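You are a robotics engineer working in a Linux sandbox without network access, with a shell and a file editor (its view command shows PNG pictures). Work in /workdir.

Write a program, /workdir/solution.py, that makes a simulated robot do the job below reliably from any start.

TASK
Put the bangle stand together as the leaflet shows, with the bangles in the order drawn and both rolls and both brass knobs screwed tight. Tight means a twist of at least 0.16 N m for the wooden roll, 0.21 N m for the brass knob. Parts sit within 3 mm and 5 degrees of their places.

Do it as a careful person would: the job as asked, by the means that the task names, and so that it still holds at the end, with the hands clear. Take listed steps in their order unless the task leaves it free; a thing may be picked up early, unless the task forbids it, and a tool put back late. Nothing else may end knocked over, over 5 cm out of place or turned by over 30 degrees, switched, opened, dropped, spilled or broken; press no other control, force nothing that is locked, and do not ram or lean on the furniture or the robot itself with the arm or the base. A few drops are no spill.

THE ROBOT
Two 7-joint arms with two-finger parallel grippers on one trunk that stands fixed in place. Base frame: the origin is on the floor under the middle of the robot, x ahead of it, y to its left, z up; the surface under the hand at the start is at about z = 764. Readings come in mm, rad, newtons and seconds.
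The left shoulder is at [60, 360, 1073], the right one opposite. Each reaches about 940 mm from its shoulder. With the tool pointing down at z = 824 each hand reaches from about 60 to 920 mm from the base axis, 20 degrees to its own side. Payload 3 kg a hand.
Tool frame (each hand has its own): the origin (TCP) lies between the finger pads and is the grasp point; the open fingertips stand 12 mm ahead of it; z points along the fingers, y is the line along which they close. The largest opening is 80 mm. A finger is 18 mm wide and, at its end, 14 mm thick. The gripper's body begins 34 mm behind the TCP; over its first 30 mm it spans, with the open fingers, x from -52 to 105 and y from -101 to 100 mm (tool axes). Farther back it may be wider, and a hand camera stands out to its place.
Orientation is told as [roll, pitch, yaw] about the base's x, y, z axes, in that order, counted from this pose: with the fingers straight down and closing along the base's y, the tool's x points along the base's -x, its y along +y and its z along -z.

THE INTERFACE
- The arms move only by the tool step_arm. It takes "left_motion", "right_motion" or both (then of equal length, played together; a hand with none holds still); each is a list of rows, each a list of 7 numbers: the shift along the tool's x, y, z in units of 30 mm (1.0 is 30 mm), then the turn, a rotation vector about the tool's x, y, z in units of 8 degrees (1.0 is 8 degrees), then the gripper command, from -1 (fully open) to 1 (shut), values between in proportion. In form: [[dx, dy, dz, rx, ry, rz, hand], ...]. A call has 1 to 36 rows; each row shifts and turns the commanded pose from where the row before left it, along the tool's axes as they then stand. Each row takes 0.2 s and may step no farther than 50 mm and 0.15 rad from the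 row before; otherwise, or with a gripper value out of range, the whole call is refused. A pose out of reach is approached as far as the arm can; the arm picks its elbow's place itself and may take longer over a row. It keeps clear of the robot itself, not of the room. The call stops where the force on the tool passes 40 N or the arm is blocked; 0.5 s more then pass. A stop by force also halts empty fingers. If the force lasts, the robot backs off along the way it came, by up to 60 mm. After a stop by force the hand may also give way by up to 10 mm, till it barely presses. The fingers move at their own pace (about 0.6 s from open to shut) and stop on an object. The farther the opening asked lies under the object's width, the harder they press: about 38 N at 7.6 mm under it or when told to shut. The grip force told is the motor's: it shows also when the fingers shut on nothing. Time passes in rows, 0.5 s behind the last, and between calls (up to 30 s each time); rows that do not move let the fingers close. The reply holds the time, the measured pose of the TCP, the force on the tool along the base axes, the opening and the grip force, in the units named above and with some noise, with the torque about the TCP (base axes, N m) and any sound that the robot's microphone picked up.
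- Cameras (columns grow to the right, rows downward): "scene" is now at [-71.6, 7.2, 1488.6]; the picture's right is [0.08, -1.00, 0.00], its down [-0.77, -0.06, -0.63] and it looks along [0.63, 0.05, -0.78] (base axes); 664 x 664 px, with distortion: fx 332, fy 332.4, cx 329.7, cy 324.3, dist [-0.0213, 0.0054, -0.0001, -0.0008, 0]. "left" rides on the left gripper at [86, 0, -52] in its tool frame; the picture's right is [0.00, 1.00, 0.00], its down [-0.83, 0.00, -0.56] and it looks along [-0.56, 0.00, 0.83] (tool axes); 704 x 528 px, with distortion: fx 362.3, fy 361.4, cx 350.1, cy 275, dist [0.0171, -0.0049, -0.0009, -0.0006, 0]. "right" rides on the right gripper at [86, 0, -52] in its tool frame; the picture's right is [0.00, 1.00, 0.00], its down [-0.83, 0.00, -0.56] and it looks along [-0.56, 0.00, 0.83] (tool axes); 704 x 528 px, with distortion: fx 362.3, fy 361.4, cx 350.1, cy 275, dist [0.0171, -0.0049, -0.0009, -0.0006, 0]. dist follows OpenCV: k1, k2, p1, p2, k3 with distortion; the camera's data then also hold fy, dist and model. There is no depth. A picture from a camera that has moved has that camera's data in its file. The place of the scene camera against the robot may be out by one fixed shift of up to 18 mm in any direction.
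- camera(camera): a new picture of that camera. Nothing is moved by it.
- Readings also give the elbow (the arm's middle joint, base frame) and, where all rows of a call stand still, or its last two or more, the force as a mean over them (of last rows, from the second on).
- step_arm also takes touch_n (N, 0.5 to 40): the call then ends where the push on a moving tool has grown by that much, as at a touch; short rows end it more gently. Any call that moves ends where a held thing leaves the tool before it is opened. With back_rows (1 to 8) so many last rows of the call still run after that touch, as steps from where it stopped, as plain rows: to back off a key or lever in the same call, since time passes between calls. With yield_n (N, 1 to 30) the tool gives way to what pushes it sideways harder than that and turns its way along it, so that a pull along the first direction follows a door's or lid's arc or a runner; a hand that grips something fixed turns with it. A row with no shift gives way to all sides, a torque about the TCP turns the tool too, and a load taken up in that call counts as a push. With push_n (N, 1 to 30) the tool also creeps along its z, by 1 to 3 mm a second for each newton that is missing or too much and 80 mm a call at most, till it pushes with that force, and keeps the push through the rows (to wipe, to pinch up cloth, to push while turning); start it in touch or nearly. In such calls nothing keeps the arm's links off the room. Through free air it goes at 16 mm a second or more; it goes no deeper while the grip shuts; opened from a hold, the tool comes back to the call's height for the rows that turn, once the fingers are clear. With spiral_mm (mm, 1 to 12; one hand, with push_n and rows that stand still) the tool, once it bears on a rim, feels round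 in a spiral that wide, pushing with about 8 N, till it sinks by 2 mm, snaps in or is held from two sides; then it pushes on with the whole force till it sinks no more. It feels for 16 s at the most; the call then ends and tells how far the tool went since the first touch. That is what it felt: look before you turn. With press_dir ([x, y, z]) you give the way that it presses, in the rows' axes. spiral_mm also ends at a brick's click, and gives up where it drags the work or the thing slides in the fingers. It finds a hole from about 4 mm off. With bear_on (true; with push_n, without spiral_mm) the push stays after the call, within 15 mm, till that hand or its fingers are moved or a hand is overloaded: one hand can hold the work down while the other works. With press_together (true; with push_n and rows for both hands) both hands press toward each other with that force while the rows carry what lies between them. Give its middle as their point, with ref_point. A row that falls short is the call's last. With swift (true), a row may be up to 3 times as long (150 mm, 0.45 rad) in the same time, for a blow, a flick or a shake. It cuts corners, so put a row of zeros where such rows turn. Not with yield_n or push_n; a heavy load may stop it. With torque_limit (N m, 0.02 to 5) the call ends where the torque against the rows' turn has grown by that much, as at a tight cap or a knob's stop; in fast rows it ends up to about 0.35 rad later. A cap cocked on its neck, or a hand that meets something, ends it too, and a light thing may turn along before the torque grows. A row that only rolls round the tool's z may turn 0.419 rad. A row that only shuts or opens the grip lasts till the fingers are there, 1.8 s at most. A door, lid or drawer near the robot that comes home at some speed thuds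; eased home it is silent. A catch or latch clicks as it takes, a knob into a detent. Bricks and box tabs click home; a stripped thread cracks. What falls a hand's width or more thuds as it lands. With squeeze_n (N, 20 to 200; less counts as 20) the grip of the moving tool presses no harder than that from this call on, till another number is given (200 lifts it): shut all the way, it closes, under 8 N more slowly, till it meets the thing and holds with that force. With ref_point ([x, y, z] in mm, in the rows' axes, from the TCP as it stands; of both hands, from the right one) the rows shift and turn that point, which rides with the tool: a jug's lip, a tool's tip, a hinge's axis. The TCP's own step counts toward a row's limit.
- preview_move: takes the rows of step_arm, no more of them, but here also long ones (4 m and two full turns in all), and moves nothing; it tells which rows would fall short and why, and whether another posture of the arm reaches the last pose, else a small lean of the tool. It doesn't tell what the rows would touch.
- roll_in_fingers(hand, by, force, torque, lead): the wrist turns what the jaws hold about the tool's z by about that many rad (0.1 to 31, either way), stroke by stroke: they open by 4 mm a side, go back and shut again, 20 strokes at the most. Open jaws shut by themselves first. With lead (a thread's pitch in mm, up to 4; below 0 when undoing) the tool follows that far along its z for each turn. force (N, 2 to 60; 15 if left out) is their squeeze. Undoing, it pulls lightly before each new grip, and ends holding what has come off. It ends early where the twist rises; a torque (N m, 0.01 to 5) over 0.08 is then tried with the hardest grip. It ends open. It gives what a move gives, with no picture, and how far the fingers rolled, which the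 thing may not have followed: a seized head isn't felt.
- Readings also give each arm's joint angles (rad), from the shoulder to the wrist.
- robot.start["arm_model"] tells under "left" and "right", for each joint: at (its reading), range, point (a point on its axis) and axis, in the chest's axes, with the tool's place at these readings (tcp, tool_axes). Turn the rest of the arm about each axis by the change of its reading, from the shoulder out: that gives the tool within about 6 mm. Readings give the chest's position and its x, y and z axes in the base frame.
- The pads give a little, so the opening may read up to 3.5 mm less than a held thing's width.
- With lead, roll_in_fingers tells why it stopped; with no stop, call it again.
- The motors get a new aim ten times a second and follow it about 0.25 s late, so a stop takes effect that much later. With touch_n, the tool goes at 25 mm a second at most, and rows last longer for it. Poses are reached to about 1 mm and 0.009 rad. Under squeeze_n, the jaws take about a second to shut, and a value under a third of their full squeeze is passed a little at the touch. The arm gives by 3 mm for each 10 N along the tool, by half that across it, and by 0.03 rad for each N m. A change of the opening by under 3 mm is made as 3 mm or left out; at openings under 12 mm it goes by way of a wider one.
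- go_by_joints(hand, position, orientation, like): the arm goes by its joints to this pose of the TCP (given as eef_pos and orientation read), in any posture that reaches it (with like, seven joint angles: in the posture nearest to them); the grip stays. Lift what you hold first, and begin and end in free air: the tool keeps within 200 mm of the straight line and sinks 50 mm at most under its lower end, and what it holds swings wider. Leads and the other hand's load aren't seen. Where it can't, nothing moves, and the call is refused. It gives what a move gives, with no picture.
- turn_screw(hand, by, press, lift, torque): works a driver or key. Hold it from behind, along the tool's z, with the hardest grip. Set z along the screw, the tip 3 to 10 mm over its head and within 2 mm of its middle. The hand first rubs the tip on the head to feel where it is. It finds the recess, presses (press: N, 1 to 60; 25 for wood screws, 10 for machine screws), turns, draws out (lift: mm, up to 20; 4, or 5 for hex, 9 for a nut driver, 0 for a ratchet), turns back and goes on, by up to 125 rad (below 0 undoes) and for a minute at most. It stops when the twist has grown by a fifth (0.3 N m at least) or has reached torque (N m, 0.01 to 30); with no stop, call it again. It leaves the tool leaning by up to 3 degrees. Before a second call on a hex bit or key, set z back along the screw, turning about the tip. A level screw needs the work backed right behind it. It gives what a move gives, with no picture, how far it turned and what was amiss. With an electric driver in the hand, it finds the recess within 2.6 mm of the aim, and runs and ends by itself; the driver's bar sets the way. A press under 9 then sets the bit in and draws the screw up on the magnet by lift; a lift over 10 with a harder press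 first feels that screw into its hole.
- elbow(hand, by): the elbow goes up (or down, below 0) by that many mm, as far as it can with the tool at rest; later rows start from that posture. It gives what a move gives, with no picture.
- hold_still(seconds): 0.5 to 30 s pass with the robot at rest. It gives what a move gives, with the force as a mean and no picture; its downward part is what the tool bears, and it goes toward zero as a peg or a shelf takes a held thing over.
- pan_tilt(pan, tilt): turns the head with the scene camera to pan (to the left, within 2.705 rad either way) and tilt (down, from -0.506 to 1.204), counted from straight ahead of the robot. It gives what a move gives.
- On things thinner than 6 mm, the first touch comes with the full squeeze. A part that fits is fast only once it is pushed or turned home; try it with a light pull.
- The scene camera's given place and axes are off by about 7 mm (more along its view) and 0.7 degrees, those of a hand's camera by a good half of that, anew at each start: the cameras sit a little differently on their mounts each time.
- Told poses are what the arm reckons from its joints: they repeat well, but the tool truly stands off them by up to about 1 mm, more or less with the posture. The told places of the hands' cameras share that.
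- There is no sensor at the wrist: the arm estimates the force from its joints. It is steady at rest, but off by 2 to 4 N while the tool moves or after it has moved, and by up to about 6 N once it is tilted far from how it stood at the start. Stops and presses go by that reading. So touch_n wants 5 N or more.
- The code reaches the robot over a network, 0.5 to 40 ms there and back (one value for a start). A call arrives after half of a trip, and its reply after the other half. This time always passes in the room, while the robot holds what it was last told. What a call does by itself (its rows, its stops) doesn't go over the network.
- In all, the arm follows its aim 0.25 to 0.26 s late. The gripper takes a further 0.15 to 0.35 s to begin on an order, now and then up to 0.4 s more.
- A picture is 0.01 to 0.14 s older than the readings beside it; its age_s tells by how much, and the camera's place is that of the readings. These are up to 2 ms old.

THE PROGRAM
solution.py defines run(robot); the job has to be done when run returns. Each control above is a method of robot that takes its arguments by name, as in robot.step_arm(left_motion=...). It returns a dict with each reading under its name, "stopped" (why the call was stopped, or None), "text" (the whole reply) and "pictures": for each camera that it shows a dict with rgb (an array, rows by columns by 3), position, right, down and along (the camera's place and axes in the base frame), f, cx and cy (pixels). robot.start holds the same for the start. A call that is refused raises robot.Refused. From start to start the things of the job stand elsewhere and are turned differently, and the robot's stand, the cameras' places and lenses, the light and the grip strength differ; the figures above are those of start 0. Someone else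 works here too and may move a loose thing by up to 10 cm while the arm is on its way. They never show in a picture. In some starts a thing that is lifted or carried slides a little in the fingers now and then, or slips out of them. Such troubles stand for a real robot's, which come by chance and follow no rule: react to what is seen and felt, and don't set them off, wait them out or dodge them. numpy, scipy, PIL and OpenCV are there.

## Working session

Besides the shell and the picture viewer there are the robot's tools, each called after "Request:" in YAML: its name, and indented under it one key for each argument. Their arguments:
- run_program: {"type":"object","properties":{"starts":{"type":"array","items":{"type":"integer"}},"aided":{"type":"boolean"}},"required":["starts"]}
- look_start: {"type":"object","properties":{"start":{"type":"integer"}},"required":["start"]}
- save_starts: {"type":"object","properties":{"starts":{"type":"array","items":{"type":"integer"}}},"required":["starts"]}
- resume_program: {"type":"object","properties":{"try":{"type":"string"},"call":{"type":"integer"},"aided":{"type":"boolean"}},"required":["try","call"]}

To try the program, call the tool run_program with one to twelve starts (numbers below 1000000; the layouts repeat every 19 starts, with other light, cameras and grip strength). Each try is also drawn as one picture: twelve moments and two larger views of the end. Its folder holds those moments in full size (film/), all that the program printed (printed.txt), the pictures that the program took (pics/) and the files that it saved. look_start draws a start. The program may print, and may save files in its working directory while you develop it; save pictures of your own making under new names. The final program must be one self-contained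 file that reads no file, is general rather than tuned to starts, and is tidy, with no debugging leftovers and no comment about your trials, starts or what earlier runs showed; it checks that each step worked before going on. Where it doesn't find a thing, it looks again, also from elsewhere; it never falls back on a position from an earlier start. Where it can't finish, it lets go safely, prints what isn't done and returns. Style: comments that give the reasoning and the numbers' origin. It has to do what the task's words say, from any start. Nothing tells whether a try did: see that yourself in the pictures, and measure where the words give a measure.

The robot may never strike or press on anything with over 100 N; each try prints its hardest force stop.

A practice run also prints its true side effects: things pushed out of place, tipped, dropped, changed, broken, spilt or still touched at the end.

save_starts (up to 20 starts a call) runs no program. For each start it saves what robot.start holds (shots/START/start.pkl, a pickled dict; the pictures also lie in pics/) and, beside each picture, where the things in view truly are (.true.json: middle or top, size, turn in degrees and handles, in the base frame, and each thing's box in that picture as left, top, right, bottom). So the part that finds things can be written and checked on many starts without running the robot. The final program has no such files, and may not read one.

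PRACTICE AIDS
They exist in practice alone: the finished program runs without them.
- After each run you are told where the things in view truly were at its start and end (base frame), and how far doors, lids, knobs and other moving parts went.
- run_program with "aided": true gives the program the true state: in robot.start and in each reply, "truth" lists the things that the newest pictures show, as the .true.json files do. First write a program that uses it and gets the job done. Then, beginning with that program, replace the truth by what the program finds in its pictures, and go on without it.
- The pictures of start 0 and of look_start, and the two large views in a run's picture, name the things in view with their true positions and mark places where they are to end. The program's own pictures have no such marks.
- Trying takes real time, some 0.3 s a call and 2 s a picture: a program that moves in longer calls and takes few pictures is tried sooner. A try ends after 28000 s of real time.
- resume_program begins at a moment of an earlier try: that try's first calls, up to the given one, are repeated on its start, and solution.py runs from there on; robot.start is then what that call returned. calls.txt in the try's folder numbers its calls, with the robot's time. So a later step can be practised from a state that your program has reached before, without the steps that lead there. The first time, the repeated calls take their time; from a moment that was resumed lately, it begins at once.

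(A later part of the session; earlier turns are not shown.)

```bash
cd /workdir/dev; sed -n 331,661p g_job.py
```

```text
            self.room.move_stand(frame)
        self.travel(arm, raised(self.seated(arm, step), stud_tip(step) + CLEAR))

    def feel_tip(self, arm, step):
        """Touches the stud with the part's flat underside, beside the hole, to learn how far it sticks out.

        The pictures tell that to about 2 mm, but a knob sinks only 3.5 mm until its thread begins.
        """
        on_tip = raised(self.seated(arm, step), stud_tip(step))
        arm.settle(raised(on_tip, 6) @ pose(8 * Y))
        touched = arm.lower(14)
        more = arm.tool[2, 3] - on_tip[2, 3]
        arm.go(raised(arm.tool, 6))
        if not touched or abs(more) > 4.5:
            raise Trouble(f'the stud for the {step.name} is not where it is seen')
        arm.hold = shifted(arm.hold, more * Z)

    def come_down(self, arm, step, aim, depth):
        """Lowers the held part until it touches, or to a depth under the stud's tip. Gives how deep it got."""
        threaded = step.name in TIGHT
        if threaded:
            self.feel_tip(arm, step)
        self.check_held(arm, threaded)
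        on_tip = raised(self.seated(arm, step), stud_tip(step)) @ pose(aim)
        arm.settle(raised(on_tip, 4))
        arm.lower(4 + depth)
        if threaded:
            # A steady push lets the chamfers find each other.
            arm.play([arm.aim] * 4, push_n=10)
        return on_tip[2, 3] - arm.tool[2, 3]

    def let_go_on_stand(self, arm, step, height=0):
        part = arm.held
        arm.release(arm.taken.width)
        part.frame = raised(self.room.base.frame @ step.seat, height)
        self.room.built.append(part)
        self.missed, self.room.pending = None, part

    def put_on(self, step):
        """Fetches the step's part and leaves it on the stand."""
        arm = self.fetch(step)
        self.missed, kind, tip = arm.held, arm.held.kind, stud_tip(step)
        step = step._replace(seat=step.seat @ pose(turn=self.over_seat(arm, arm.held, arm.hold, step)[0] * Z))
        if kind in TIGHT:
            depth, enough = tip, 0.57 * (tip - PITCH * TURNS[kind])
        elif kind == 'bar':
            depth, enough = tip + 4, tip - 4
        else:
            # The palm would meet the stud, so a bangle falls the last 2 to 4 cm, guided by the roll.
            depth = 29 + GRIP_HEIGHTS['bangle'][0]
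            enough = depth - 3
        for aim in AIMS:
            self.line_up(arm, step)
            sunk = self.come_down(arm, step, aim, depth)
            if sunk > enough:
                return self.start_thread(arm, step) if kind in TIGHT else self.let_go_on_stand(arm, step)
            arm.go(raised(arm.tool, sunk + CLEAR))
        raise Trouble(f'the {step.name} does not go onto its stud')

    def start_thread(self, arm, step):
        """Makes the first stroke in the grip that brought the part, about the part's own axis."""
        axis, start = (arm.tool @ arm.hold)[:3, 3], arm.split(arm.tool)[2]
        part, arm.held = arm.held, None
        arm.play([spun(arm.aim, -angle, axis) for angle in np.arange(0.135, start + STROKE, 0.135)], push_n=10)
        self.screwed = start - arm.split(arm.tool)[2]
        arm.held = part
        self.let_go_on_stand(arm, step, PITCH * (TURNS[part.kind] - self.screwed / (2 * np.pi)))

    def see_seated(self, part, seat, view):
        """Finds a part of the stand near its seat. Gives its pose in the seat's frame, or None."""
        seat, others = self.room.base.frame @ seat, self.room.occluders(part)
        guesses, error = [raised(seat, np.clip(part.frame[2, 3] - seat[2, 3], 0, 6))], (1, 1, 2, 0.7, 0.7, 0.5)
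        if part.kind == 'bangle':
            # A bangle lies flat on what is under it, but up to 5.5 mm off the axis, where
            # the edges of the one below may be taken for its own.
            guesses = [seat @ pose(off) for off in (0 * X, 3.5 * X, -3.5 * X, 3.5 * Y, -3.5 * Y)]
            error = 2.5, 2.5, 0.3, 0.1, 0.1, 0.1
        found = []
        for guess in guesses:
            frame, score = fit(part.shape, guess, [view], error, others=others)
            share = self.room.hue_shares(Part(part.kind, frame), [view], others)[part.name]
            # The gleam on other things passes for white, by up to a third.
            if score > SEEN and share > (0.45 if 'white' in part.name else 0.2):
                found.append((score + share, frame))
        if not found:
            return None
        part.frame = max(found, key=lambda each: each[0])[1]
        return inverse(seat) @ part.frame

    def see_pending(self, arm, step):
        """Looks at the pending part, if need be also from either side. Gives its pose in its seat's frame."""
        part, start = self.room.pending, arm.aim
        for aside in (0, 30, -30):
            if aside:
                arm.go(raised(start, 30))
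                arm.go(raised(start, 30) @ pose(aside * Y))
            view = arm.look()
            self.see_stand(view, part.frame[:3, 3] if part.kind in TIGHT else None)
            place = self.see_seated(part, step.seat, view)
            if place is not None:
                if aside:
                    arm.go(raised(start, 30))
                    arm.go(start)
                return place
        self.room.built.remove(part)
        self.missed, self.room.pending = part, None
        raise Trouble(f'the {part.name} is not on its seat')

    def arm_for(self, place):
        """The arm that is at a place already, or else the one that reaches it more easily."""
        return min(self.arms, key=lambda arm: arm.strain(arm.upright(place, 0)) - (apart(arm.tool, pose(place)) < 30))

    # ------------------------------------------------------------ screwing

    def stroke(self, arm, kind):
        """Turns the gripped part as far as the wrist goes, slowly near the thread's end, and opens the fingers.

        If it met resistance, gives the torque reading of the open hand, else None. That reading drifts
        as the arm moves, so the twist has to be counted from a zero taken in the same pose.
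        """
        start, stop = arm.split(arm.tool)[2], None
        fast = min(start + STROKE, 2 * np.pi * TURNS[kind] - 0.6 - self.screwed)
        if fast > 0.1:
            stop = arm.play(arm.rolled(fast, 0.41), push_n=15, torque_limit=0.3)
        for _ in range(4):
            left = arm.split(arm.tool)[2] + STROKE
            if not stop and left > 0.3:
                stop = arm.play(arm.rolled(min(left, 1.4), 0.04), push_n=18, torque_limit=0.3)
        self.screwed += start - arm.split(arm.tool)[2]
        arm.release(WIDTH[kind])
        if not stop:
            return None
        arm.wait()
        return arm.torque

    def twist(self, arm, kind, zero):
        """Twists the gripped part against its stop, a little at a time, and gives the most that it took.

        The hand presses the stand onto the board, where friction holds it up to about 0.6 N m.
        Beyond that the whole stand turns along, so the thread cannot be stripped.
        """
        readings = [zero]
        while len(readings) < 9 and readings[-1] - zero < TIGHT[kind] + 3 * TWIST_DOUBT:
            arm.play(arm.rolled(0.03, 1) * 4, push_n=20)
            self.screwed += 0.03
            readings.append(arm.torque)
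        arm.release(WIDTH[kind])
        arm.wait()
        return max(readings[1:]) - (zero + arm.torque) / 2

    def tighten(self, step):
        """Screws the pending part home, stroke by stroke, looking at it before each new grip."""
        part, twists, zero = self.room.pending, [], None
        width, grip_height = WIDTH[part.kind], SCREW_HEIGHT[part.kind]
        arm = self.arm_for(part.frame[:3, 3] + grip_height * Z)
        if apart(arm.tool, part.frame) > 8:
            arm.fingers(opening_for(width))
            self.travel(arm, arm.upright(part.frame[:3, 3] + (grip_height + 50) * Z, STROKE))
        for _ in range(30):
            # A single reading may be out by 0.2 N m, so it takes two twists to call the part tight.
            tight = sum(twist >= TIGHT[part.kind] + TWIST_DOUBT for twist in twists) > 1
            roll = arm.split(arm.tool)[2]
            arm.go(arm.upright([*arm.tool[:2, 3], max(arm.tool[2, 3], part.frame[2, 3] + grip_height + 10)], roll))
            if not tight and zero is None and roll < STROKE - 0.3:
                arm.play(arm.rolled(roll - STROKE, 0.41))
            place = self.see_pending(arm, step)
            if tight:
                if place[2, 3] > 2.5:
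                    raise Trouble(f'the {part.name} is stuck above its seat')
                print(f'The {step.where} {part.name} took twists of', *np.round(twists, 2), 'N m.')
                return
            arm.go(arm.upright(part.frame[:3, 3] + (grip_height - min(place[2, 3], 0)) * Z, arm.split(arm.tool)[2]))
            if not arm.grip(width):
                arm.release(width)
                raise Trouble(f'the fingers did not get the {part.name} on its stud')
            if zero is not None:
                twists, zero = twists + [self.twist(arm, part.kind, zero)], None
                continue
            # The strokes make the stand creep; drawing it back bit by bit keeps it in its place.
            back, before = (self.home @ step.seat - part.frame)[:3, 3] * [1, 1, 0], self.screwed
            if np.linalg.norm(back) > 5:
                arm.play([shifted(arm.aim, 4 * unit(back))])
            zero = self.stroke(arm, part.kind)
            if self.screwed - before > 1.5:
                # A part that turns a quarter turn farther was not home, whatever it took before.
                twists = []
        raise Trouble(f'the {part.name} does not get tight')

    # ------------------------------------------------------------ centring the bangles

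    def plan_pinches(self, seat):
        """Two ways to reach round the bangles over a seat, about at right angles: (arm, turn of the seat), or None."""
        room, options = self.room, []
        others = np.vstack([room.clutter] + [part.cloud for part in (room.leaflet, *room.loose) if part])
        # The angles count from the robot's side toward the stand's end; below 15 the palm would meet the other roll.
        for angle, arm in itertools.product(np.arange(15, 136, 7.5), self.arms):
            turn = pose(turn=-np.sign(seat[1, 3]) * angle * DEG * Z)
            tools = [room.base.frame @ seat @ turn @ each for each in (STAND_OFF, *PINCHES)]
            clearance = min(box_distance(apply(inverse(tool), others), hand_boxes(80)) for tool in tools)
            cost = max(map(arm.strain, tools)) + ramp(-clearance, -3, 0) + 0.1 * (apart(arm.tool, tools[0]) > 200)
            if cost < np.inf and clearance > -3:
                options.append((cost, angle, arm, turn))
        pairs = [(a[0] + b[0] + abs(b[1] - a[1] - 90) / 8, (a[2:], b[2:]))
                 for a, b in itertools.combinations(options, 2) if 65 < b[1] - a[1] < 100]
        return min(pairs, key=lambda each: each[0])[1] if pairs else None

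    def pinch(self, arm, seat, layers):
        """Closes the fingers to just over the bangles' width, which centres them along the fingers' line.

        The lower ones come first, as they take the upper ones along. Gives a view of the result.
        """
        # Coming from its rest, the arm does not wind its shoulder up between two such poses.
        self.park(arm)
        arm.fingers(80)
        self.travel(arm, self.room.base.frame @ seat @ STAND_OFF)
        self.see_stand(arm.look())
        frame = self.room.base.frame @ seat
        near = frame @ shifted(PINCHES[0], (-32, 0, 6))
        arm.go(near)
        stop = arm.play(arm.path(near, frame @ PINCHES[0], 4), touch_n=8)
        for tool in [] if stop else PINCHES[:layers - 1 or 1]:
            arm.settle(frame @ tool)
            arm.fingers(2 * BANGLE_RADIUS)
            arm.fingers(80)
        arm.go(shifted(arm.tool, -32 * frame[:3, 0]))
        arm.go(frame @ STAND_OFF)
        if stop:
            raise Trouble('the fingers did not get round the bangles')
        view = arm.look()
        self.see_stand(view)
        return view

    def centre(self, side):
        """Centres the bangles on one roll by a pinch from two sides, and checks it on the top one."""
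        stack = [(part, step.seat) for part, step in zip(self.room.built, steps_of_leaflet())
                 if part.kind == 'bangle' and step.where == side]
        for _ in range(3):
            pinches = self.plan_pinches(stack[0][1])
            if not pinches:
                raise Trouble(f'no arm reaches round the {side} bangles')
            for arm, turn in pinches:
                view = self.pinch(arm, stack[0][1] @ turn, len(stack))
            for part, seat in stack:
                part.frame = self.room.base.frame @ seat
            place = self.see_seated(*stack[-1], view)
            if place is not None and np.hypot(*place[:2, 3]) < CENTRED:
                return
        raise Trouble(f'the {side} bangles do not come to the middle')

    # ------------------------------------------------------------ the whole

    def do(self, step):
        if step.name == 'centring of the bangles':
            return self.centre(step.where)
        if not self.room.pending:
            self.put_on(step)
        part = self.room.pending
        if part.kind in TIGHT:
            self.tighten(step)
        else:
            above = (self.room.base.frame @ step.seat)[:3, 3] + (stud_tip(step) + CLEAR + 5) * Z
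            arm = self.arm_for(above)
            self.travel(arm, pose([*arm.tool[:2, 3], above[2]], arm.tool[:3, :3])
                        if apart(arm.tool, pose(above)) < 25 else arm.upright(above, 0))
            place = self.see_pending(arm, step)
            if place[2, 3] > 2.5:
                raise Trouble(f'the {part.name} is stuck above its seat')
            # The next bangle needs a rim to lie on. If loose parts are in the hand's way, this is left for the end.
            if part.kind == 'bangle' and np.hypot(*place[:2, 3]) > CENTRED and self.plan_pinches(step.seat):
                self.centre(step.where)
        part.frame, self.room.pending = self.room.base.frame @ step.seat, None

    def empty_hands(self, step):
        for arm in self.arms:
            if arm.held:
                upright = (arm.tool @ arm.hold)[2, 2] > 0.7 or arm.held.kind in ('bangle', 'bar')
                self.set_down(arm, step, UPRIGHT if upright else LYING)
            elif arm.gap > arm.opening + 2:
                arm.fingers(80)

    def start_afresh(self, steps):
        """Empties the hands and finds everything anew."""
        self.empty_hands(steps[0])
        self.survey()
        part, self.missed = self.missed, None
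        if part:
            # A part that lies nowhere else may be on its seat after all, so it is looked for there next.
            part.frame = self.room.base.frame @ steps[0].seat
            self.room.loose = [other for other in self.room.loose if apart(other.frame, part.frame) > 10]
            if sum(other.name == part.name for other in self.room.loose) < sum(step.name == part.name for step in steps):
                self.room.built.append(part)
                self.room.pending = part

    def leave(self, steps):
        """Sets down what is still in a hand and takes the hands out of the way."""
        try:
            if steps:
                self.empty_hands(steps[0])
        except Trouble as trouble:
            print(f'Letting go where the hand is, as {trouble}.')
        for arm in self.arms:
            try:
                if arm.held:
                    arm.lower(arm.tool[2, 3] - TABLE_Z)
                    arm.release(arm.taken.width)
                    arm.go(raised(arm.tool, HOVER))
                self.park(arm)
            except Trouble as trouble:
                print(f'The {arm.name} hand is not at rest, as {trouble}.')

    def run(self):
        steps, failures, fresh = steps_of_leaflet(), 0, False
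        # Screwing the knobs on jolts the stand, which shifts the loose bangles on it.
        steps += [Step('centring of the bangles', step.where, step.seat) for step in steps[-2:]]
        while steps and failures < 7:
            try:
                if not fresh:
                    self.start_afresh(steps)
                    fresh = True
                self.do(steps[0])
                steps, failures = steps[1:], 0
            except Trouble as trouble:
                print(f'Trying again, as {trouble}.')
                failures, fresh = failures + 1, False
        self.leave(steps)
        if steps:
            print('Not done:', ', '.join(f'{step.where} {step.name}' for step in steps))


def run(robot):
    Job(robot).run()
```

```bash
cd /workdir; sed -n 850,905p runs/025_start263/log.txt | cut -c1-600; cat dev/z_dev.py
```

```text
[525 731]     fit1  0.76 moved[-3.7, -0.7, 0.1] 0.0deg bangle@[544.6, -87.4, 814.3] lean0.2 err[-1.4, 0.6, 0.3] tilt0 yaw-27.0 
[525 731]     fit1  0.76 moved[3.3, -0.5, 0.1] 0.0deg bangle@[544.6, -87.4, 814.3] lean0.2 err[-1.4, 0.6, 0.3] tilt0 yaw-27.0 
[525 731]     fit1  0.76 moved[-0.1, -4.1, 0.1] 0.0deg bangle@[544.6, -87.4, 814.3] lean0.2 err[-1.4, 0.6, 0.3] tilt0 yaw-27.0 
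[525 731]     fit1  0.76 moved[-0.2, 2.9, 0.1] 0.0deg bangle@[544.6, -87.4, 814.3] lean0.2 err[-1.4, 0.6, 0.3] tilt0 yaw-27.0 
[525 731]   SEATED white bangle [-0.2, -0.6, 0.1] true [0.0, 0.0]
[525 731] DONE base@[543.6, -28.7, 789.4] lean0.2 err[-1.4, 1.3, 0.4] tilt0 yaw-89.0 | white bangle@[544.8, -86.8, 814.2] lean0.2 err[-1.2, 1.2, 0.2] tilt0 yaw-27.0
[525 731] STEP green bangle left real 2237
[525 731]  direct green bangle [449.0, -354.0, 777.0] None
[525 731]  move green bangle [449.0, -354.0, 777.0] upright None None
[525 731] PRINT Trying again, as no grip fits the green bangle.
[526 735]    . r 14 9s  [329.7, -479.2, 1079.6] F [-0.5, -0.3, -1.2] Tz 0.05 g 79.9 0.0 q [-0.4, -0.8, -0.0, 2.8, -0.0, 1.2, -0.4]  
[527 736]    elbow right [329.8, -479.3, 1080.0] [-108.0, -289.0, 1344.0] [-0.4, -0.8, -0.0, 2.8, -0.0, 1.2, -0.4] None 4.0]|right hand out of reach, approached as far as the arm can: row 1|chest position: [-0.0, -0.1, 1072.9]|chest axes: [[1.0, 0.0, 0.0], [0.0, 1.0, 0.0], [0.0, 0.0, 1.0]]|head pan, tilt: [0.01, 1.049]
[528 737]    . l 1 1s  [331.4, 479.2, 1080.1] F [-1.5, -1.5, 0.0] Tz 0.1 g 79.9 0.1 q [-0.3, -0.8, -0.1, 2.8, -0.1, 1.2, -0.4]  
[529 739]    . l 9 5s  [554.1, 186.3, 1079.8] F [-3.1, -1.2, 1.1] Tz -0.25 g 79.9 0.1 q [-0.0, 0.3, 0.4, 1.6, 0.1, 1.8, 0.3]  
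[530 740]    . l 1 1s  [554.0, 186.7, 1080.1] F [-2.4, -1.2, 1.0] Tz -0.22 g 79.9 0.1 q [-0.0, 0.3, 0.4, 1.6, 0.1, 1.8, 0.3]  
[531 740]   look 70 l[554.0, 186.7, 1080.1] sw[-0.0, 34.0] roll0.89
[532 741]    . l 4 3s  [705.0, 141.8, 1081.2] F [-0.5, -1.1, 0.5] Tz -0.14 g 79.9 0.1 q [0.1, 0.6, 0.3, 1.2, -0.1, 1.6, 0.4]  
[533 742]    . l 1 2s  [705.1, 142.2, 1080.8] F [-0.8, -1.4, -0.6] Tz 0.0 g 79.9 0.0 q [0.1, 0.6, 0.3, 1.2, -0.1, 1.6, 0.4]  
[534 742]   look 71 l[705.1, 142.2, 1080.8] sw[-0.0, 12.0] roll1.03
[535 745]    . l 12 6s  [330.3, 479.6, 1079.4] F [0.3, 0.2, 0.6] Tz 0.0 g 79.9 0.0 q [-0.3, -0.8, -0.1, 2.8, -0.0, 1.2, -0.4]  
[536 746]    . r 1 2s  [330.1, -479.5, 1079.8] F [-0.7, -0.9, 0.0] Tz -0.02 g 79.9 0.1 q [-0.4, -0.8, -0.0, 2.8, -0.0, 1.2, -0.4]  
[537 749]    . r 10 6s  [554.1, -104.9, 1081.4] F [-0.9, -0.6, 0.7] Tz 0.12 g 79.9 0.0 q [-0.0, 0.4, 0.5, 1.5, 0.1, 1.8, 0.5]  
[538 751]    . r 1 3s  [553.9, -104.8, 1080.5] F [-0.2, -0.2, 1.2] Tz 0.02 g 79.9 0.1 q [-0.0, 0.4, 0.5, 1.5, 0.1, 1.8, 0.5]  
[539 751]   look 72 r[553.9, -104.8, 1080.5] sw[0.0, 34.0] roll-0.93
[540 752]    . r 4 3s  [694.0, -60.1, 1080.8] F [-2.0, -0.7, 1.0] Tz -0.07 g 79.9 0.1 q [0.1, 0.7, 0.5, 1.0, -0.2, 1.6, 0.5]  
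[541 753]    . r 1 1s  [694.0, -59.9, 1080.7] F [-1.9, -1.7, 0.7] Tz -0.12 g 79.9 0.1 q [0.1, 0.7, 0.5, 1.0, -0.2, 1.6, 0.5]  
[542 753]   look 73 r[694.0, -59.9, 1080.7] sw[0.0, 12.0] roll-1.11
[543 756]    . r 13 6s  [328.9, -480.6, 1078.4] F [-0.6, 0.7, -0.1] Tz -0.18 g 79.9 0.2 q [-0.4, -0.8, -0.0, 2.8, -0.0, 1.2, -0.4]  
[544 757]    . r 1 2s  [331.4, -480.4, 1081.1] F [-2.5, -1.2, -0.5] Tz -0.13 g 79.9 0.2 q [-0.4, -0.8, -0.0, 2.8, -0.0, 1.2, -0.4]  
[544 757] SURVEY True real 2321 leaflet [879.0, 70.0, 898.0] L1 | base [544.0, -30.0, 785.0] L0 | roll [543.0, 28.0, 828.0] L0 | roll [545.0, -88.0, 828.0] L0 | red bangle [543.0, 28.0, 802.0] L0 | blue bangle [545.0, -88.0, 802.0] L0 | yellow bangle [543.0, 28.0, 816.0] L0 | white bangle [545.0, -88.0, 816.0] L0 | bar [686.0, -29.0, 780.0] L0 | green bangle [448.0, -358.0, 771.0] L0 | purple bangle [565.0, 245.0, 781.0] L0 | knob [655.0, -279.0, 784.0] L0 | knob [655.0, 219.0, 784.0] L0
[544 757] STEP green bangle left real 2321
[544 757]  direct green bangle [448.0, -358.0, 771.0] None
[544 757]  move green bangle [448.0, -358.0, 771.0] upright None None
[544 757] PRINT Trying again, as no grip fits the green bangle.
[545 783]    . l 1 48s  [330.0, 479.7, 1079.6] F [-2.8, 0.3, 0.3] Tz 0.01 g 79.9 0.1 q [-0.3, -0.8, -0.1, 2.8, -0.0, 1.2, -0.4]  
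[546 786]    . l 7 5s  [525.0, 261.2, 1081.0] F [-3.0, -1.7, -0.5] Tz -0.32 g 79.9 0.1 q [-0.1, 0.2, 0.3, 1.8, 0.1, 1.8, 0.2]  
[547 788]    . l 1 3s  [525.1, 259.9, 1079.7] F [-3.1, -2.0, -0.8] Tz -0.27 g 79.9 0.1 q [-0.1, 0.2, 0.3, 1.8, 0.1, 1.8, 0.2]  
[548 788]   look 74 l[525.1, 259.9, 1079.7] sw[0.0, 34.0] roll0.85
[549 790]    . l 4 4s  [675.3, 215.0, 1080.6] F [-1.0, -2.3, 0.7] Tz -0.12 g 79.9 0.0 q [-0.0, 0.4, 0.3, 1.5, -0.1, 1.5, 0.3]  
[550 790]    . l 1 1s  [675.2, 215.0, 1080.6] F [-1.0, -2.4, 0.7] Tz -0.13 g 79.9 0.1 q [-0.0, 0.4, 0.3, 1.5, -0.1, 1.5, 0.3]  
[551 790]   look 75 l[675.2, 215.0, 1080.6] sw[-0.0, 12.0] roll0.96
[552 793]    . l 10 5s  [328.9, 480.1, 1079.4] F [-0.3, -0.1, -0.8] Tz 0.03 g 79.9 0.0 q [-0.3, -0.9, -0.1, 2.8, -0.0, 1.2, -0.4]  
[553 794]    . r 1 1s  [331.3, -480.1, 1081.1] F [-0.3, -0.5, -0.7] Tz -0.11 g 79.9 0.1 q [-0.4, -0.8, -0.0, 2.8, -0.0, 1.2, -0.4]  
[554 796]    . r 9 4s  [525.7, -169.8, 1079.0] F [-1.6, -0.3, 0.2] Tz 0.2 g 79.9 0.1 q [-0.1, 0.3, 0.5, 1.7, 0.1, 1.8, 0.4]  
[555 797]    . r 1 2s  [526.2, -171.5, 1079.1] F [-0.1, 1.2, 0.5] Tz 0.16 g 79.9 0.1 q [-0.1, 0.2, 0.5, 1.7, 0.1, 1.8, 0.4]  
[556 797]   look 76 r[526.2, -171.5, 1079.1] sw[-0.0, 34.0] roll-0.91
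[557 798]    . r 4 3s  [676.8, -126.6, 1079.3] F [-1.4, -0.6, 0.3] Tz -0.18 g 79.9 0.0 q [0.0, 0.5, 0.4, 1.3, -0.1, 1.5, 0.5]  
[558 799]    . r 1 2s  [674.7, -125.0, 1080.1] F [0.0, -0.3, -0.9] Tz -0.03 g 79.9 0.0 q [0.0, 0.5, 0.4, 1.3, -0.1, 1.5, 0.4]  
[559 800]    . r 1 1s  [674.8, -125.0, 1080.1] F [0.0, -0.4, -1.1] Tz -0.02 g 79.9 0.1 q [0.0, 0.5, 0.4, 1.3, -0.1, 1.5, 0.4]  
[560 800]   look 77 r[674.8, -125.0, 1080.1] sw[-0.0, 12.0] roll-1.06
[561 802]    . r 11 6s  [330.0, -479.2, 1079.7] F [-1.5, -0.6, 1.4] Tz -0.07 g 79.9 0.2 q [-0.4, -0.8, -0.0, 2.8, -0.0, 1.2, -0.4]  
[561 802] SURVEY True real 2436 leaflet [880.0, 68.0, 899.0] L1 | base [544.0, -30.0, 783.0] L0 | roll [543.0, 28.0, 826.0] L0 | roll [545.0, -88.0, 826.0] L0 | red bangle [543.0, 28.0, 800.0] L0 | blue bangle [545.0, -88.0, 800.0] L0 | yellow bangle [543.0, 28.0, 814.0] L0 | white bangle [545.0, -88.0, 814.0] L0 | bar [686.0, -30.0, 780.0] L0 | purple bangle [565.0, 244.0, 780.0] L0 | green bangle [448.0, -358.0, 771.0] L0 | knob [654.0, -280.0, 783.0] L0 | knob [655.0, 219.0, 784.0] L0
[561 802] STEP green bangle left real 2436
[561 802]  direct green bangle [448.0, -358.0, 771.0] None
[561 802]  move green bangle [448.0, -358.0, 771.0] upright None None
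[561 802] PRINT Trying again, as no grip fits the green bangle.


# ---- development hooks
import sys, os, pickle, re, time, traceback, builtins
LOG=open('log.txt','w'); STATE=dict(truth=[],t=0,n=0,calls=0,t0=time.time())
def log(*a): builtins.print(f"[{STATE['calls']} {STATE['t']:.0f}]",*a,file=LOG,flush=True)
def print(*a): builtins.print(*a); log('PRINT',*a); STATE['troubles']=STATE.get('troubles',0)+str(a[0]).startswith('Trying')
def r1(v,n=1): return np.round(np.array(v,float),n).tolist()
def truth_of(name,near):
    ts=[t for t in STATE['truth'] or [] if t['name'].endswith(name)]
    return min(ts,key=lambda t:np.linalg.norm(np.subtract(t['centre'],near))) if ts else None
def vs(name,shape,frame):
    c=apply(frame,shape.middle); t=truth_of(name,c)
    return f"{name}@{r1(c)} lean{lean(frame)/DEG:.1f}"+(f" err{r1(c-t['centre'])} tilt{t['tilt']} yaw{t['yaw']}" if t else '')
def tool_s(arm,T=None):
    T=arm.tool if T is None else T; sw,yaw,roll=arm.split(T); return f"{arm.name[0]}{r1(T[:3,3])} sw{r1(sw[:2]/DEG,0)} roll{roll:.2f}"
class Spy:
    def __init__(s,r): s.r=r; s.start=r.start; s.Refused=r.Refused
    def __getattr__(s,k):
        def f(**kw):
            if STATE['calls']>STATE.get('limit',1500) or STATE.get('troubles',0)>=STATE.get('most',9): log('LIMIT'); sys.exit('limit')
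            t0=time.time(); rep=getattr(s.r,k)(**kw); STATE['calls']+=1
            if rep.get('truth') is not None: STATE['truth']=rep['truth']
            STATE['t']=rep.get('time_s',STATE['t'])
            if k=='preview_move':
                if 'fall short' in rep['text']: log('  preview',rep['text'][:170])
            elif k=='elbow': log('   elbow',kw['hand'],rep[kw['hand']+'_eef_pos'],rep[kw['hand']+'_elbow'],r1(rep[kw['hand']+'_joint angles']),rep['stopped'],rep['text'][-200:].replace('\n','|'))
            elif k=='step_arm':
                h='left' if 'left_motion' in kw else 'right'; o={a:b for a,b in kw.items() if 'motion' not in a}; rows=np.array(kw[h+'_motion'])
                extra=[l[:160] for l in rep['text'].split('\n') if not any(l.startswith(x) for x in ('left_','right_','chest','head','time_s','left joints','right joints','stopped'))]
                log('   .',h[0],len(rows),f"{time.time()-t0:.0f}s",o or '',rep[h+'_eef_pos'],'F',rep[h+'_wrist_force'],'Tz',rep[h+'_torque'][2],'g',rep[h+'_finger_gap'],rep[h+'_gripper_force'],'q',r1(rep[h+'_joint angles']),(rep['stopped'] or '')[:150],extra or '')
            return rep
        return f
def wrap(cls,name,before=None,after=None):
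    f=getattr(cls,name)
    def g(*a,**k):
        if before: before(*a,**k)
        r=f(*a,**k)
        if after: after(r,*a,**k)
        return r
    setattr(cls,name,g)
_fit=fit; NAMES={}
_ss=stand_shape
def stand_shape(kinds):
    s=_ss(kinds); NAMES[id(s)]='+'.join(kinds); return s
def fit(shape,guess,views,error,*a,**k):
    r=_fit(shape,guess,views,error,*a,**k)
    if len(views)<=2 and not STATE.get('quiet'):
        n=[n for n,s in SHAPES.items() if s is shape]; tag=NAMES.get(id(shape),'')
        n=n or ['base']*bool(tag)
        if n: shape=SHAPES[n[0]]; log(f"    fit{len(views)} {tag} {r[1]:.2f} moved{r1(apply(r[0],shape.middle)-apply(guess,shape.middle))} {mismatch(guess,r[0])[1]/DEG:.1f}deg",vs(n[0],shape,r[0]),f"hd{heading(r[0][:3,1])/DEG-90:.1f}" if n[0] in('base','bar') else '')
    return r
def saved(v,arm):
    STATE['n']+=1; log('  look',STATE['n'],tool_s(arm)); j=STATE['job']; r=j.room
    pickle.dump(dict(hand=v.hand,pic=v.lens,camera=v.camera,tool=v.tool,gap=v.gap,truth=STATE['truth'],held=arm.held and (arm.held.kind,arm.hold),hue=r.board_hue,clutter=np.float32(r.clutter),
        board=r.board and r.board.frame,leaflet=r.leaflet and r.leaflet.frame,base=r.base and r.base.frame,built=[(p.kind,p.name,p.frame) for p in r.built],loose=[(p.kind,p.name,p.frame) for p in r.loose]),open(f"v{STATE['n']:03}.pkl",'wb'))
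wrap(Arm,'look',after=saved)
def took(ok,room,views):
    STATE['quiet']=False; log('SURVEY',ok,f"real {time.time()-STATE['t0']:.0f}",' | '.join(f"{p.name} {r1(p.middle,0)} L{lean(p.frame)/DEG:.0f}" for p in room.things()))
wrap(Room,'take_in',before=lambda *a:STATE.update(quiet=True),after=took)
wrap(Job,'do',before=lambda j,s:log('STEP',s.name,s.where,f"real {time.time()-STATE['t0']:.0f}"),after=lambda r,j,s:log('DONE',' | '.join(vs(p.name,p.shape,p.frame) for p in (j.room.base,j.room.built[-1]))))
wrap(Job,'plan_direct',after=lambda r,j,p,s:log(' direct',p.name,r1(p.middle,0),r and tool_s(r.arm,r.grip.tool)))
wrap(Job,'plan_move',after=lambda r,j,p,s,st:log(' move',p.name,r1(p.middle,0),'upright' if st is UPRIGHT else 'lying',r and tool_s(r.arm,r.grip.tool),r and r.grip[2:4]))
wrap(Job,'plan_slide',after=lambda r,j,p:log(' slide',r1(p.middle,0),r and tool_s(r.arm,r.grip.tool),r and r1(r.shift)))
wrap(Job,'set_down',after=lambda r,j,a,*_:log(' SETDOWN',tool_s(a),vs(j.room.loose[-1].name,j.room.loose[-1].shape,j.room.loose[-1].frame)))
wrap(Job,'see_held',after=lambda r,j,a,v,*_:log('  held',r,'tcp',r1(inverse(a.hold)[:3,3]),f"tilt{180-lean(a.hold)/DEG:.1f}"))
wrap(Job,'come_down',after=lambda r,j,a,s,aim,d:log(' CAMEDOWN',f"sunk {r:.1f}",'aim',aim[:2],'xy',r1((inverse(j.seated(a,s))@a.tool)[:2,3]),vs(a.held.name,a.held.shape,a.tool@a.hold),'|',vs('roll' if s.name!='roll' else 'base',SHAPES['roll' if s.name!='roll' else 'base'],j.room.base.frame@pose((0,s.seat[1,3] or 58,20)) if s.name!='roll' else j.room.base.frame)))
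wrap(Job,'feel_tip',before=lambda j,a,s:STATE.update(hz=a.hold[2,3]),after=lambda r,j,a,s:log(' FELT',f"{a.hold[2,3]-STATE['hz']:.1f}"))
wrap(Job,'see_pending',after=lambda r,j,a,s:log(' ONSTAND',s.name,r1(r[:3,3]),f"lean{lean(r)/DEG:.1f} screwed{j.screwed:.2f}"))
def seated(r,j,p,seat,v):
    if p.kind!='bangle': return
    t=truth_of(p.name,p.middle); ro=truth_of('roll',p.middle)
    log('  SEATED',p.name,r if r is None else r1(r[:3,3]),'true',t and ro and r1(j.room.base.frame[:2,:2].T@np.subtract(t['centre'],ro['centre'])[:2]))
wrap(Job,'see_seated',after=seated)
wrap(Job,'plan_pinches',after=lambda r,j,s:log(' PINCHPLAN',[(a.name,round(heading(t[:3,0])/DEG)) for a,t in r or []]))
def stand_truth():
    T=STATE['truth'] or []; rs=[t for t in T if t['name'].endswith('roll') and t['tilt']<20 and 830<t['centre'][2]<850]; out=[f"{t['name'][-4:]}{t['centre'][:2]}"+f"t{t['tilt']}"*bool(t['tilt']) for t in rs]
    for t in T:
        if t['name'].endswith(' bangle') and t['centre'][2]>795 and rs:
            r=min(rs,key=lambda r:np.linalg.norm(np.subtract(r['centre'],t['centre']))); out.append(f"{t['name'][:3]}{np.subtract(t['centre'],r['centre'])[:2].astype(int).tolist()}"+f"t{t['tilt']}"*bool(t['tilt']))
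    return ' '.join(out).replace('.0','').replace(', ',',')
wrap(Job,'pinch',after=lambda r,j,*a:log(' PINCHED',stand_truth()))
wrap(Job,'twist',after=lambda r,j,a,k,z:log(' TWIST',f'{r:.2f} zero {z}'))
def resume(j):
    d,n,k,lim=open('/workdir/dev/resume.txt').read().split(); r=j.room; STATE['limit']=int(lim)
    for i in range(1,int(n)+1):
        e=pickle.load(open(f'/workdir/runs/{d}/v{i:03}.pkl','rb')); j.arms[e['hand']=='right'].mount=inverse(e['tool'])@e['camera']
    r.board_hue,r.clutter=e['hue'],e['clutter']; r.board,r.leaflet,r.base=[Part(x,e[x]) for x in('board','leaflet','base')]
    for l in('built','loose'):
        for kk,nn,f in e[l]:
            p=Part(kk,f); p.name=nn; getattr(r,l).append(p)
    for a in j.arms: a.opening=round(a.gap)
    st=steps_of_leaflet(); u,_,vt=np.linalg.svd(r.base.frame[:3,:3]); r.base.frame[:3,:3]=u@vt; j.home=r.base.frame
    for p,s in zip(r.built,st): p.frame=r.base.frame@s.seat
    if len(r.built)>int(k): r.pending=r.built[-1]
    do,afresh=Job.do,Job.start_afresh; skip=[(s.name,s.where) for s in st[:int(k)]]
    Job.do=lambda j,s:None if (s.name,s.where) in skip else STATE.__setitem__('go',1) or do(j,s)
    Job.start_afresh=lambda j,s:afresh(j,s) if STATE.get('go') else None
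def run(robot):
    j=STATE['job']=Job(Spy(robot))
    if robot.start['time_s']>1: resume(j)
    try: j.run()
    except Exception: log(traceback.format_exc()); raise
    log('END',f"real {time.time()-STATE['t0']:.0f}")
```

```bash
cd /workdir/dev; cat off.py; cat d_see.py
```

```text
import sys,pickle,glob,os,time
import numpy as np
G={}
def load(*mods):
    src=''.join(open(f'/workdir/dev/{m}.py').read() for m in mods); exec(compile(src,'built','exec'),G); return G
R0=np.diag([-1.,1,-1])
def P(position,R):
    T=np.eye(4); T[:3,:3]=R; T[:3,3]=position; return T
from scipy.spatial.transform import Rotation as Rot
def campose(p): 
    u,_,vt=np.linalg.svd(np.array([p['right'],p['down'],p['along']]).T); return P(p['position'],u@vt)
def toolpose(r,h): return P(r[h+'_eef_pos'],Rot.from_euler('xyz',r[h+'_orientation']).as_matrix()@R0)
def truepose(t):
    n=t['name'].split()[-1]; c=np.array(t['centre']); yaw=np.radians(t['yaw']+90)
    h=dict(base=16,bangle=7,bar=6,knob=10.5,roll=44.5,board=4.5)[n]
    z=t['foot_top_z'][0] if t['tilt']==0 else c[2]-h
    return n,P([c[0],c[1],z],Rot.from_rotvec([0,0,yaw]).as_matrix())
def draw(view,items,scale=1,others=()):
    import cv2
    im=cv2.resize(np.ascontiguousarray(view.lens['rgb'][:,:,::-1]),None,fx=scale,fy=scale,interpolation=cv2.INTER_CUBIC)
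    for shape,fr in items:
        p,_=G['edges_seen'](shape,fr,view,list(others))
        for u in view.project(p): cv2.circle(im,tuple(np.int32(np.round(((u+.5)*scale-.5)*16))),12,(0,255,0),-1,cv2.LINE_AA,4)
    return im
def views(d,pat='*',cal=None):
    cal=cal or pickle.load(open('/workdir/dev/cal.pkl','rb'))
    for f in sorted(glob.glob(f'{d}/{pat}.pkl')):
        h=f[:-4].split('_')[-1]
        if h not in('left','right'): continue
        e=pickle.load(open(f,'rb')); tool=toolpose(e['last'],h)
        v=G['View'](h,e['pic'],tool@cal[d,h][1],tool,e['last'][h+'_finger_gap']); v.truth=e['truth']; v.name=f[-40:]; v.h=h
        yield v
def crop(v,im,c,half,scale):
    import cv2
    u=v.project(np.array(c,float))*scale; return cv2.getRectSubPix(im,(2*half,2*half),tuple(map(float,u)))[::-1,::-1]
def grid(ims,cols,out='/workdir/v/m.png'):
    import cv2
    ims=list(ims)+[ims[0]*0]*(-len(ims)%cols); cv2.imwrite(out,np.vstack([np.hstack(ims[i:i+cols]) for i in range(0,len(ims),cols)]))


# ---------------------------------------------------------------- what is on the table

def yaws(start, stop, step, stance=np.eye(4)):
    return [pose(turn=angle * DEG * Z) @ stance for angle in np.arange(start, stop, step)]


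def on_its_side(radius, middle):
    return pose(radius * Z, 90 * DEG * Y) @ pose(-middle * Z)


# For each kind: the ways it can rest, and how many places the search proposes.
STANCES = {
    'board': (yaws(-12, 12, 1), 10),
    'leaflet': (yaws(-20, 21, 2), 40),
    'base': (yaws(-90, 90, 6), 12),
    'bar': (yaws(-90, 90, 6), 30),
    'bangle': ([np.eye(4)], 16),
    'knob': ([np.eye(4)] + yaws(0, 360, 30, on_its_side(KNOB_RADIUS, KNOB_HEIGHT / 2)), 60),
    'roll': ([np.eye(4)] + yaws(0, 360, 10, on_its_side(ROLL_RADIUS, ROLL_BODY / 2)), 200),
}
KIT = {'bar': 1, 'bangle': 6, 'knob': 2, 'roll': 2}

# Hues (see View.tone) less that of the kit's board, which cancels light and colour cast, and their spreads.
HUES = {
    'base': ((0.02, -0.28), (0.35, 0.2)), 'bar': ((0.06, -0.26), (0.4, 0.22)),
    'roll': ((-0.08, -0.04), (0.15, 0.2)), 'knob': ((0.06, 0.92), (0.25, 0.45)),
    'red bangle': ((1.2, -0.2), (0.7, 0.4)), 'blue bangle': ((-0.65, -1.2), (0.45, 0.55)),
    'yellow bangle': ((0.03, 1.5), (0.35, 1.0)), 'white bangle': ((-0.23, -0.33), (0.2, 0.2)),
    'green bangle': ((-1.0, 0.15), (0.6, 0.6)), 'purple bangle': ((0.4, -1.4), (0.4, 0.6)),
}
# True things show 0.4 to 0.85 of their edges, chance likenesses of the right hue a third at most.
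SEEN = 0.34


class Part:
    def __init__(self, kind, frame):
        self.kind, self.name, self.frame, self.shape = kind, kind, frame, SHAPES[kind]

    @property
    def middle(self):
        body = self.shape.solids[0]
        return apply(self.frame, (body.min(0) + body.max(0)) / 2)

    @property
    def cloud(self):
        return apply(self.frame, self.shape.skin)

    @property
    def occluder(self):
        return self.shape, self.frame, 1.0

    def covers(self, points, margin=0):
        """Which points lie over or under the board or the base."""
        corner = BASE_CORNER if self.kind == 'base' else 0
        beyond = np.abs(apply(inverse(self.frame), points) - self.shape.middle) - (self.shape.high - self.shape.low) / 2
        return np.linalg.norm((beyond - margin + corner)[..., :2].clip(0), axis=-1) <= corner

    def overlaps(self, others):
        return any(np.linalg.norm(self.cloud[:, :2] - other.middle[:2], axis=1).min() < 6
                   or np.linalg.norm(self.middle[:2] - other.middle[:2]) < 20 for other in others)


class Room:
    """What is known of the table: the board, the leaflet, the stand so far, loose parts and clutter."""

    def __init__(self):
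        self.board = self.leaflet = self.base = None
        # The last part on the stand is pending as long as it is not yet checked or tight.
        self.built, self.loose, self.pending = [], [], None
        self.clutter = np.zeros((0, 3))
        self.board_hue = {}

    def things(self, without=None):
        return [part for part in (self.leaflet, self.base, *self.built, *self.loose) if part and part is not without]

    def ground(self, points, margin=0):
        """The height of the table, the board or the base under each point."""
        heights = np.full(np.shape(points)[:-1], float(TABLE_Z))
        for part, thickness in ((self.board, BOARD_HEIGHT), (self.base, BASE_HEIGHT)):
            if part:
                heights += thickness * part.covers(points, margin)
        return heights

    def move_stand(self, frame):
        change = frame @ inverse(self.base.frame)
        for part in (self.base, *self.built):
            part.frame = change @ part.frame

    def fit_finished(self, kinds, guess, views, error):
        """Fits the stand's finished parts of some kinds as one thing. Gives the base's pose and the score."""
        fitted = [part for part in (self.base, *self.built) if part.kind in kinds and part is not self.pending]
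        change = guess @ inverse(self.base.frame)
        others = [(part.shape, change @ part.frame, 1) for part in self.built if part not in fitted]
        return fit(stand_shape(tuple(part.kind for part in fitted)), guess, views, error, others=others)

    def fit_stand(self, guess, views, shift):
        """Fits the stand as standing level on the board. Gives the base's pose and the score."""
        # The base looks the same after half a turn; it has not been turned that far.
        turn = wrapped(2 * heading(guess[:3, 0]) - 2 * heading(self.base.frame[:3, 0])) / 2 + heading(self.base.frame[:3, 0])
        guess = pose([*guess[:2, 3], TABLE_Z + BOARD_HEIGHT], turn * Z)
        frame, score = self.fit_finished(('base', 'roll', 'bar'), guess, views, (shift, shift, 0.7, 0.15, 0.15, shift))
        if len(self.built) > 2 and score > SEEN:
            # The rolls are what further parts go on, so they have the last word.
            finer, share = self.fit_finished(('roll',), frame, views, (1, 1, 0.5, 0.1, 0.1, 0.5))
            frame = finer if share > SEEN else frame
        return frame, score

    def occluders(self, part):
        return [other.occluder for other in self.things(part)
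                if other is self.leaflet or np.linalg.norm(other.middle - part.middle) < 170]

    def hue_shares(self, part, views, others):
        """For each name that its kind can have, the share of the part's open surface that shows that hue."""
        core = apply(part.frame, part.shape.core)
        pixels = [view.project(core[view.open_to(core, [(view.fingers, view.tool, 2), *others])]) for view in views]
        hues = [sample(view.tone, shown[None])[0, :, 1:] - self.board_hue[view.hand]
                for view, shown in zip(views, pixels) if len(shown)]
        return {name: (np.linalg.norm((np.vstack(hues) - hue) / spread, axis=1) < 1).mean() if hues else 0
                for name, (hue, spread) in HUES.items() if name.endswith(part.kind)}

    def name_by_hue(self, part, views):
        """Names a loose part after the hue that it shows most, and gives that hue's share."""
        shares = self.hue_shares(part, views, [self.leaflet.occluder] if self.leaflet else [])
        # Every bangle is white where it gleams, so any colour outweighs white.
        part.name = max(shares, key=lambda name: shares[name] * (0.25 if 'white' in name else 1))
        return shares[part.name] * (2 if part.kind == 'bangle' else 1)

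    def rests(self, part):
        """The part's pose when it lies level on what is under its middle and, at an edge, when it has tipped over that."""
        axis, middle = part.frame[:3, 2], part.middle
        level = np.sign(axis[2]) * Z if abs(axis[2]) > 0.7 else unit(axis * [1, 1, 0])
        frame = pose(turn=np.arccos(min(axis @ level, 1)) * unit(np.cross(axis, level))) @ shifted(part.frame, -middle)
        spokes = apply(frame, part.shape.skin)
        poses = [shifted(frame, [*middle[:2], self.ground(middle) - spokes[:, 2].min()])]
        if self.ground(middle + spokes).max() > self.ground(middle):
            # The edges of board and base run along the board's axes. The part tips until its middle is lowest.
            tips = np.array([angle * DEG * edge for angle in range(-40, 41) for edge in self.board.frame.T[:2, :3]])
            points = middle + spokes @ Rotation.from_rotvec(tips).as_matrix().transpose(0, 2, 1)
            lifts = (self.ground(points) - points[..., 2]).max(1)
            best = np.argmin(lifts + np.linalg.norm(tips, axis=1))
            poses.append(pose(middle + lifts[best] * Z, tips[best]) @ frame)
        return poses

    def refine(self, part, views, shift, turn):
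        """Fits a loose part as resting on the ground or, if that is clearly better, as propped on something."""
        others = self.occluders(part)

        def fit_at_rest(guess):
            fits = []
            for way, rest in enumerate(self.rests(Part(part.kind, guess))):
                fits.append(fit(part.shape, rest, views, (shift, shift, 0.7, 0.3, 0.3, turn), others=others))
                if way:
                    # How far a part tips depends on where it lies.
                    rest = self.rests(Part(part.kind, fits[-1][0]))[-1]
                    fits.append(fit(part.shape, rest, views, (2, 2, 0.7, 1, 1, turn), others=others))
            return max(fits, key=lambda result: result[1])

        def merit(frame, score):
            # A knob seldom lies on its dome. A roll's body looks much the same from either end, so its stud decides.
            if part.kind == 'knob':
                return score + 0.06 * frame[2, 2].round()
            hiding = [*others, (part.shape, frame, -0.25)]
            return score + 0.25 * fit(SHAPES['stud'], frame, views, (0.7, 0.7, 0.7, 0.1, 0.1, 0.1), others=hiding)[1]

        frame, score = fit_at_rest(part.frame)
        # The end that is tried second starts from a better place, so if it wins, the first is tried again.
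        for _ in range(3 if part.kind == 'knob' or part.kind == 'roll' and lean(frame) > 1 else 0):
            over, better = fit_at_rest(frame @ pose(part.shape.solids[0][:, 2].max() * Z, np.pi * Y))
            if merit(over, better) <= merit(frame, score):
                break
            part.frame, frame, score = over, over, better
        if score > 0.25:
            for guess in (raised(frame, 3), part.frame):
                tilted, better = fit(part.shape, guess, views, (shift, shift, 4, 7, 7, turn), others=others)
                if better > score + 0.15:
                    frame, score = tilted, better - 0.15
        part.frame = frame
        return score

    def search(self, kind, views, low, high):
        """The things of one kind between two corners of the table, the best seen first."""
        stances, count = STANCES[kind]
        plain, found = kind in ('board', 'leaflet'), []
        leaflet = [self.leaflet.occluder] if self.leaflet and not plain else []
        for guess in likely_poses(SHAPES[kind], stances, views, low, high, count):
            part = Part(kind, raised(guess, TABLE_Z if plain else self.ground(guess[:3, 3])))
            if plain:
                part.frame, score = fit(part.shape, part.frame, views, (7, 7, 0.7, 0.3, 0.3, 1.5))
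            elif part.overlaps(self.loose) or self.name_by_hue(part, views) < 0.2:
                continue
            else:
                score = self.refine(part, views, 4, 6) * (self.name_by_hue(part, views) > 0.35)
            # A few straight edges at the border of a picture or of the leaflet prove little.
            shown = np.any([view.open_to(part.cloud[::10], leaflet) for view in views], 0).mean()
            unusual = kind == 'knob' and lean(part.frame) > 1
            found.append((score * min(1, shown / (0.4 if plain else 0.9)) - 0.12 * unusual, part))
        best = []
        for score, part in sorted(found, key=lambda each: -each[0]):
            alike = [other for other in best + self.built if other.name == part.name]
            if score > SEEN and not (alike and kind == 'bangle') and not part.overlaps(alike + best + self.loose):
                best.append(part)
        return best

    def take_in(self, views):
        """Finds everything anew in views that cover the table. Tells whether board and base are there."""
        self.loose = []
        if self.board:
            frame, score = fit(self.board.shape, self.board.frame, views, (3, 3, 0.7, 0.1, 0.1, 0.5))
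            self.board = Part('board', frame) if score > SEEN else None
        self.board = self.board or next(iter(self.search('board', views, (380, -350), (950, 350))), None)
        if not self.board:
            return False
        for view in views:
            # The views disagree by a millimetre or two; the board's edges bring them together.
            seen, score = fit(self.board.shape, self.board.frame, [view], (2, 2, 1, 0.15, 0.15, 0.2))
            if score > SEEN:
                view.camera = self.board.frame @ inverse(seen) @ view.camera
        for hand in {view.hand for view in views} - set(self.board_hue):
            tones = [sample(view.tone, pixels[None])[0, view.inside(pixels)] for view in views
                     for pixels in [view.project(self.board.cloud[::50])] if view.hand == hand]
            self.board_hue[hand] = np.median(np.vstack(tones), 0)[1:]
        centre = self.board.middle[:2]
        low, high = np.maximum(centre - (380, 520), MAP_CORNER), centre + (350, 520)
        self.leaflet, *_ = self.search('leaflet', views, centre + (120, -300), centre + (400, 300)) + [self.leaflet]

        self.base = self.base or Part('base', self.board.frame)
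        stances, count = STANCES['base']
        guesses = likely_poses(self.base.shape, stances, views, centre - BOARD_HALF, centre + BOARD_HALF, count)
        fits = [self.fit_stand(guess, views, 4) for guess in [self.base.frame, *guesses]]
        frame, score = max(((frame, score * (self.name_by_hue(Part('base', frame), views) > 0.3)) for frame, score in fits),
                           key=lambda result: result[1])
        if score < SEEN:
            return False
        self.move_stand(frame)
        for kind, count in KIT.items():
            count -= sum(part.kind == kind for part in self.built)
            if count:
                self.loose += self.search(kind, views, low, high)[:count]
        self.find_clutter(views)
        return True

    def find_clutter(self, views):
        """Marks the cells of the map where no view shows bare cloth and no known thing is in the way."""
        cells = MAP_POINTS[::3, ::3]
        on_board = self.board.covers(cells, 15)
        rim = self.board.covers(cells, 90) & ~on_board
        bare, seen = on_board.copy(), np.zeros_like(on_board)
        for view in views:
            tone, shown = [layer[::3, ::3] for layer in view.from_above(view.tone)]
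            hidden = np.zeros(view.rgb.shape[:2], np.float32)
            for part in self.things():
                cv2.fillConvexPoly(hidden, cv2.convexHull(np.int32(view.project(part.cloud))), 1)
            shown &= view.from_above(hidden)[0][::3, ::3] < 0.01
            if (shown & rim).sum() > 100:
                # Shadows darken the cloth by up to a half but hardly change its hue.
                off = tone - np.median(tone[shown & rim], 0)
                tolerance = 0.17 + 0.15 * np.minimum(off[..., 0], 0)
                bare |= shown & (off[..., 0] > -0.7) & (np.linalg.norm(off[..., 1:], axis=2) < tolerance)
                seen |= shown
        # Thin lines and spots under 50 mm are the cloth's pattern.
        marked = cv2.morphologyEx(np.uint8(seen & ~bare), cv2.MORPH_OPEN, np.ones((3, 3)))
        _, labels, boxes, _ = cv2.connectedComponentsWithStats(cv2.morphologyEx(marked, cv2.MORPH_CLOSE, np.ones((3, 3))))
        marked = (labels > 0) & (boxes[labels, 2:4].max(2) * 3 * CELL > 50)
        # Tools and cloths stand about 60 mm high; farther out stand boxes and racks.
        far = ~self.board.covers(cells, np.array([320, 170, 0]))
        self.clutter = np.vstack([cells[marked] + height * Z for height in (10, 27, 44, 60)]
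                                 + [cells[marked & far][::4] + height * Z for height in range(90, 260, 30)])

    def obstacles(self, without=None):
        return np.float32(np.vstack([self.clutter] + [part.cloud for part in self.things(without)]))
```

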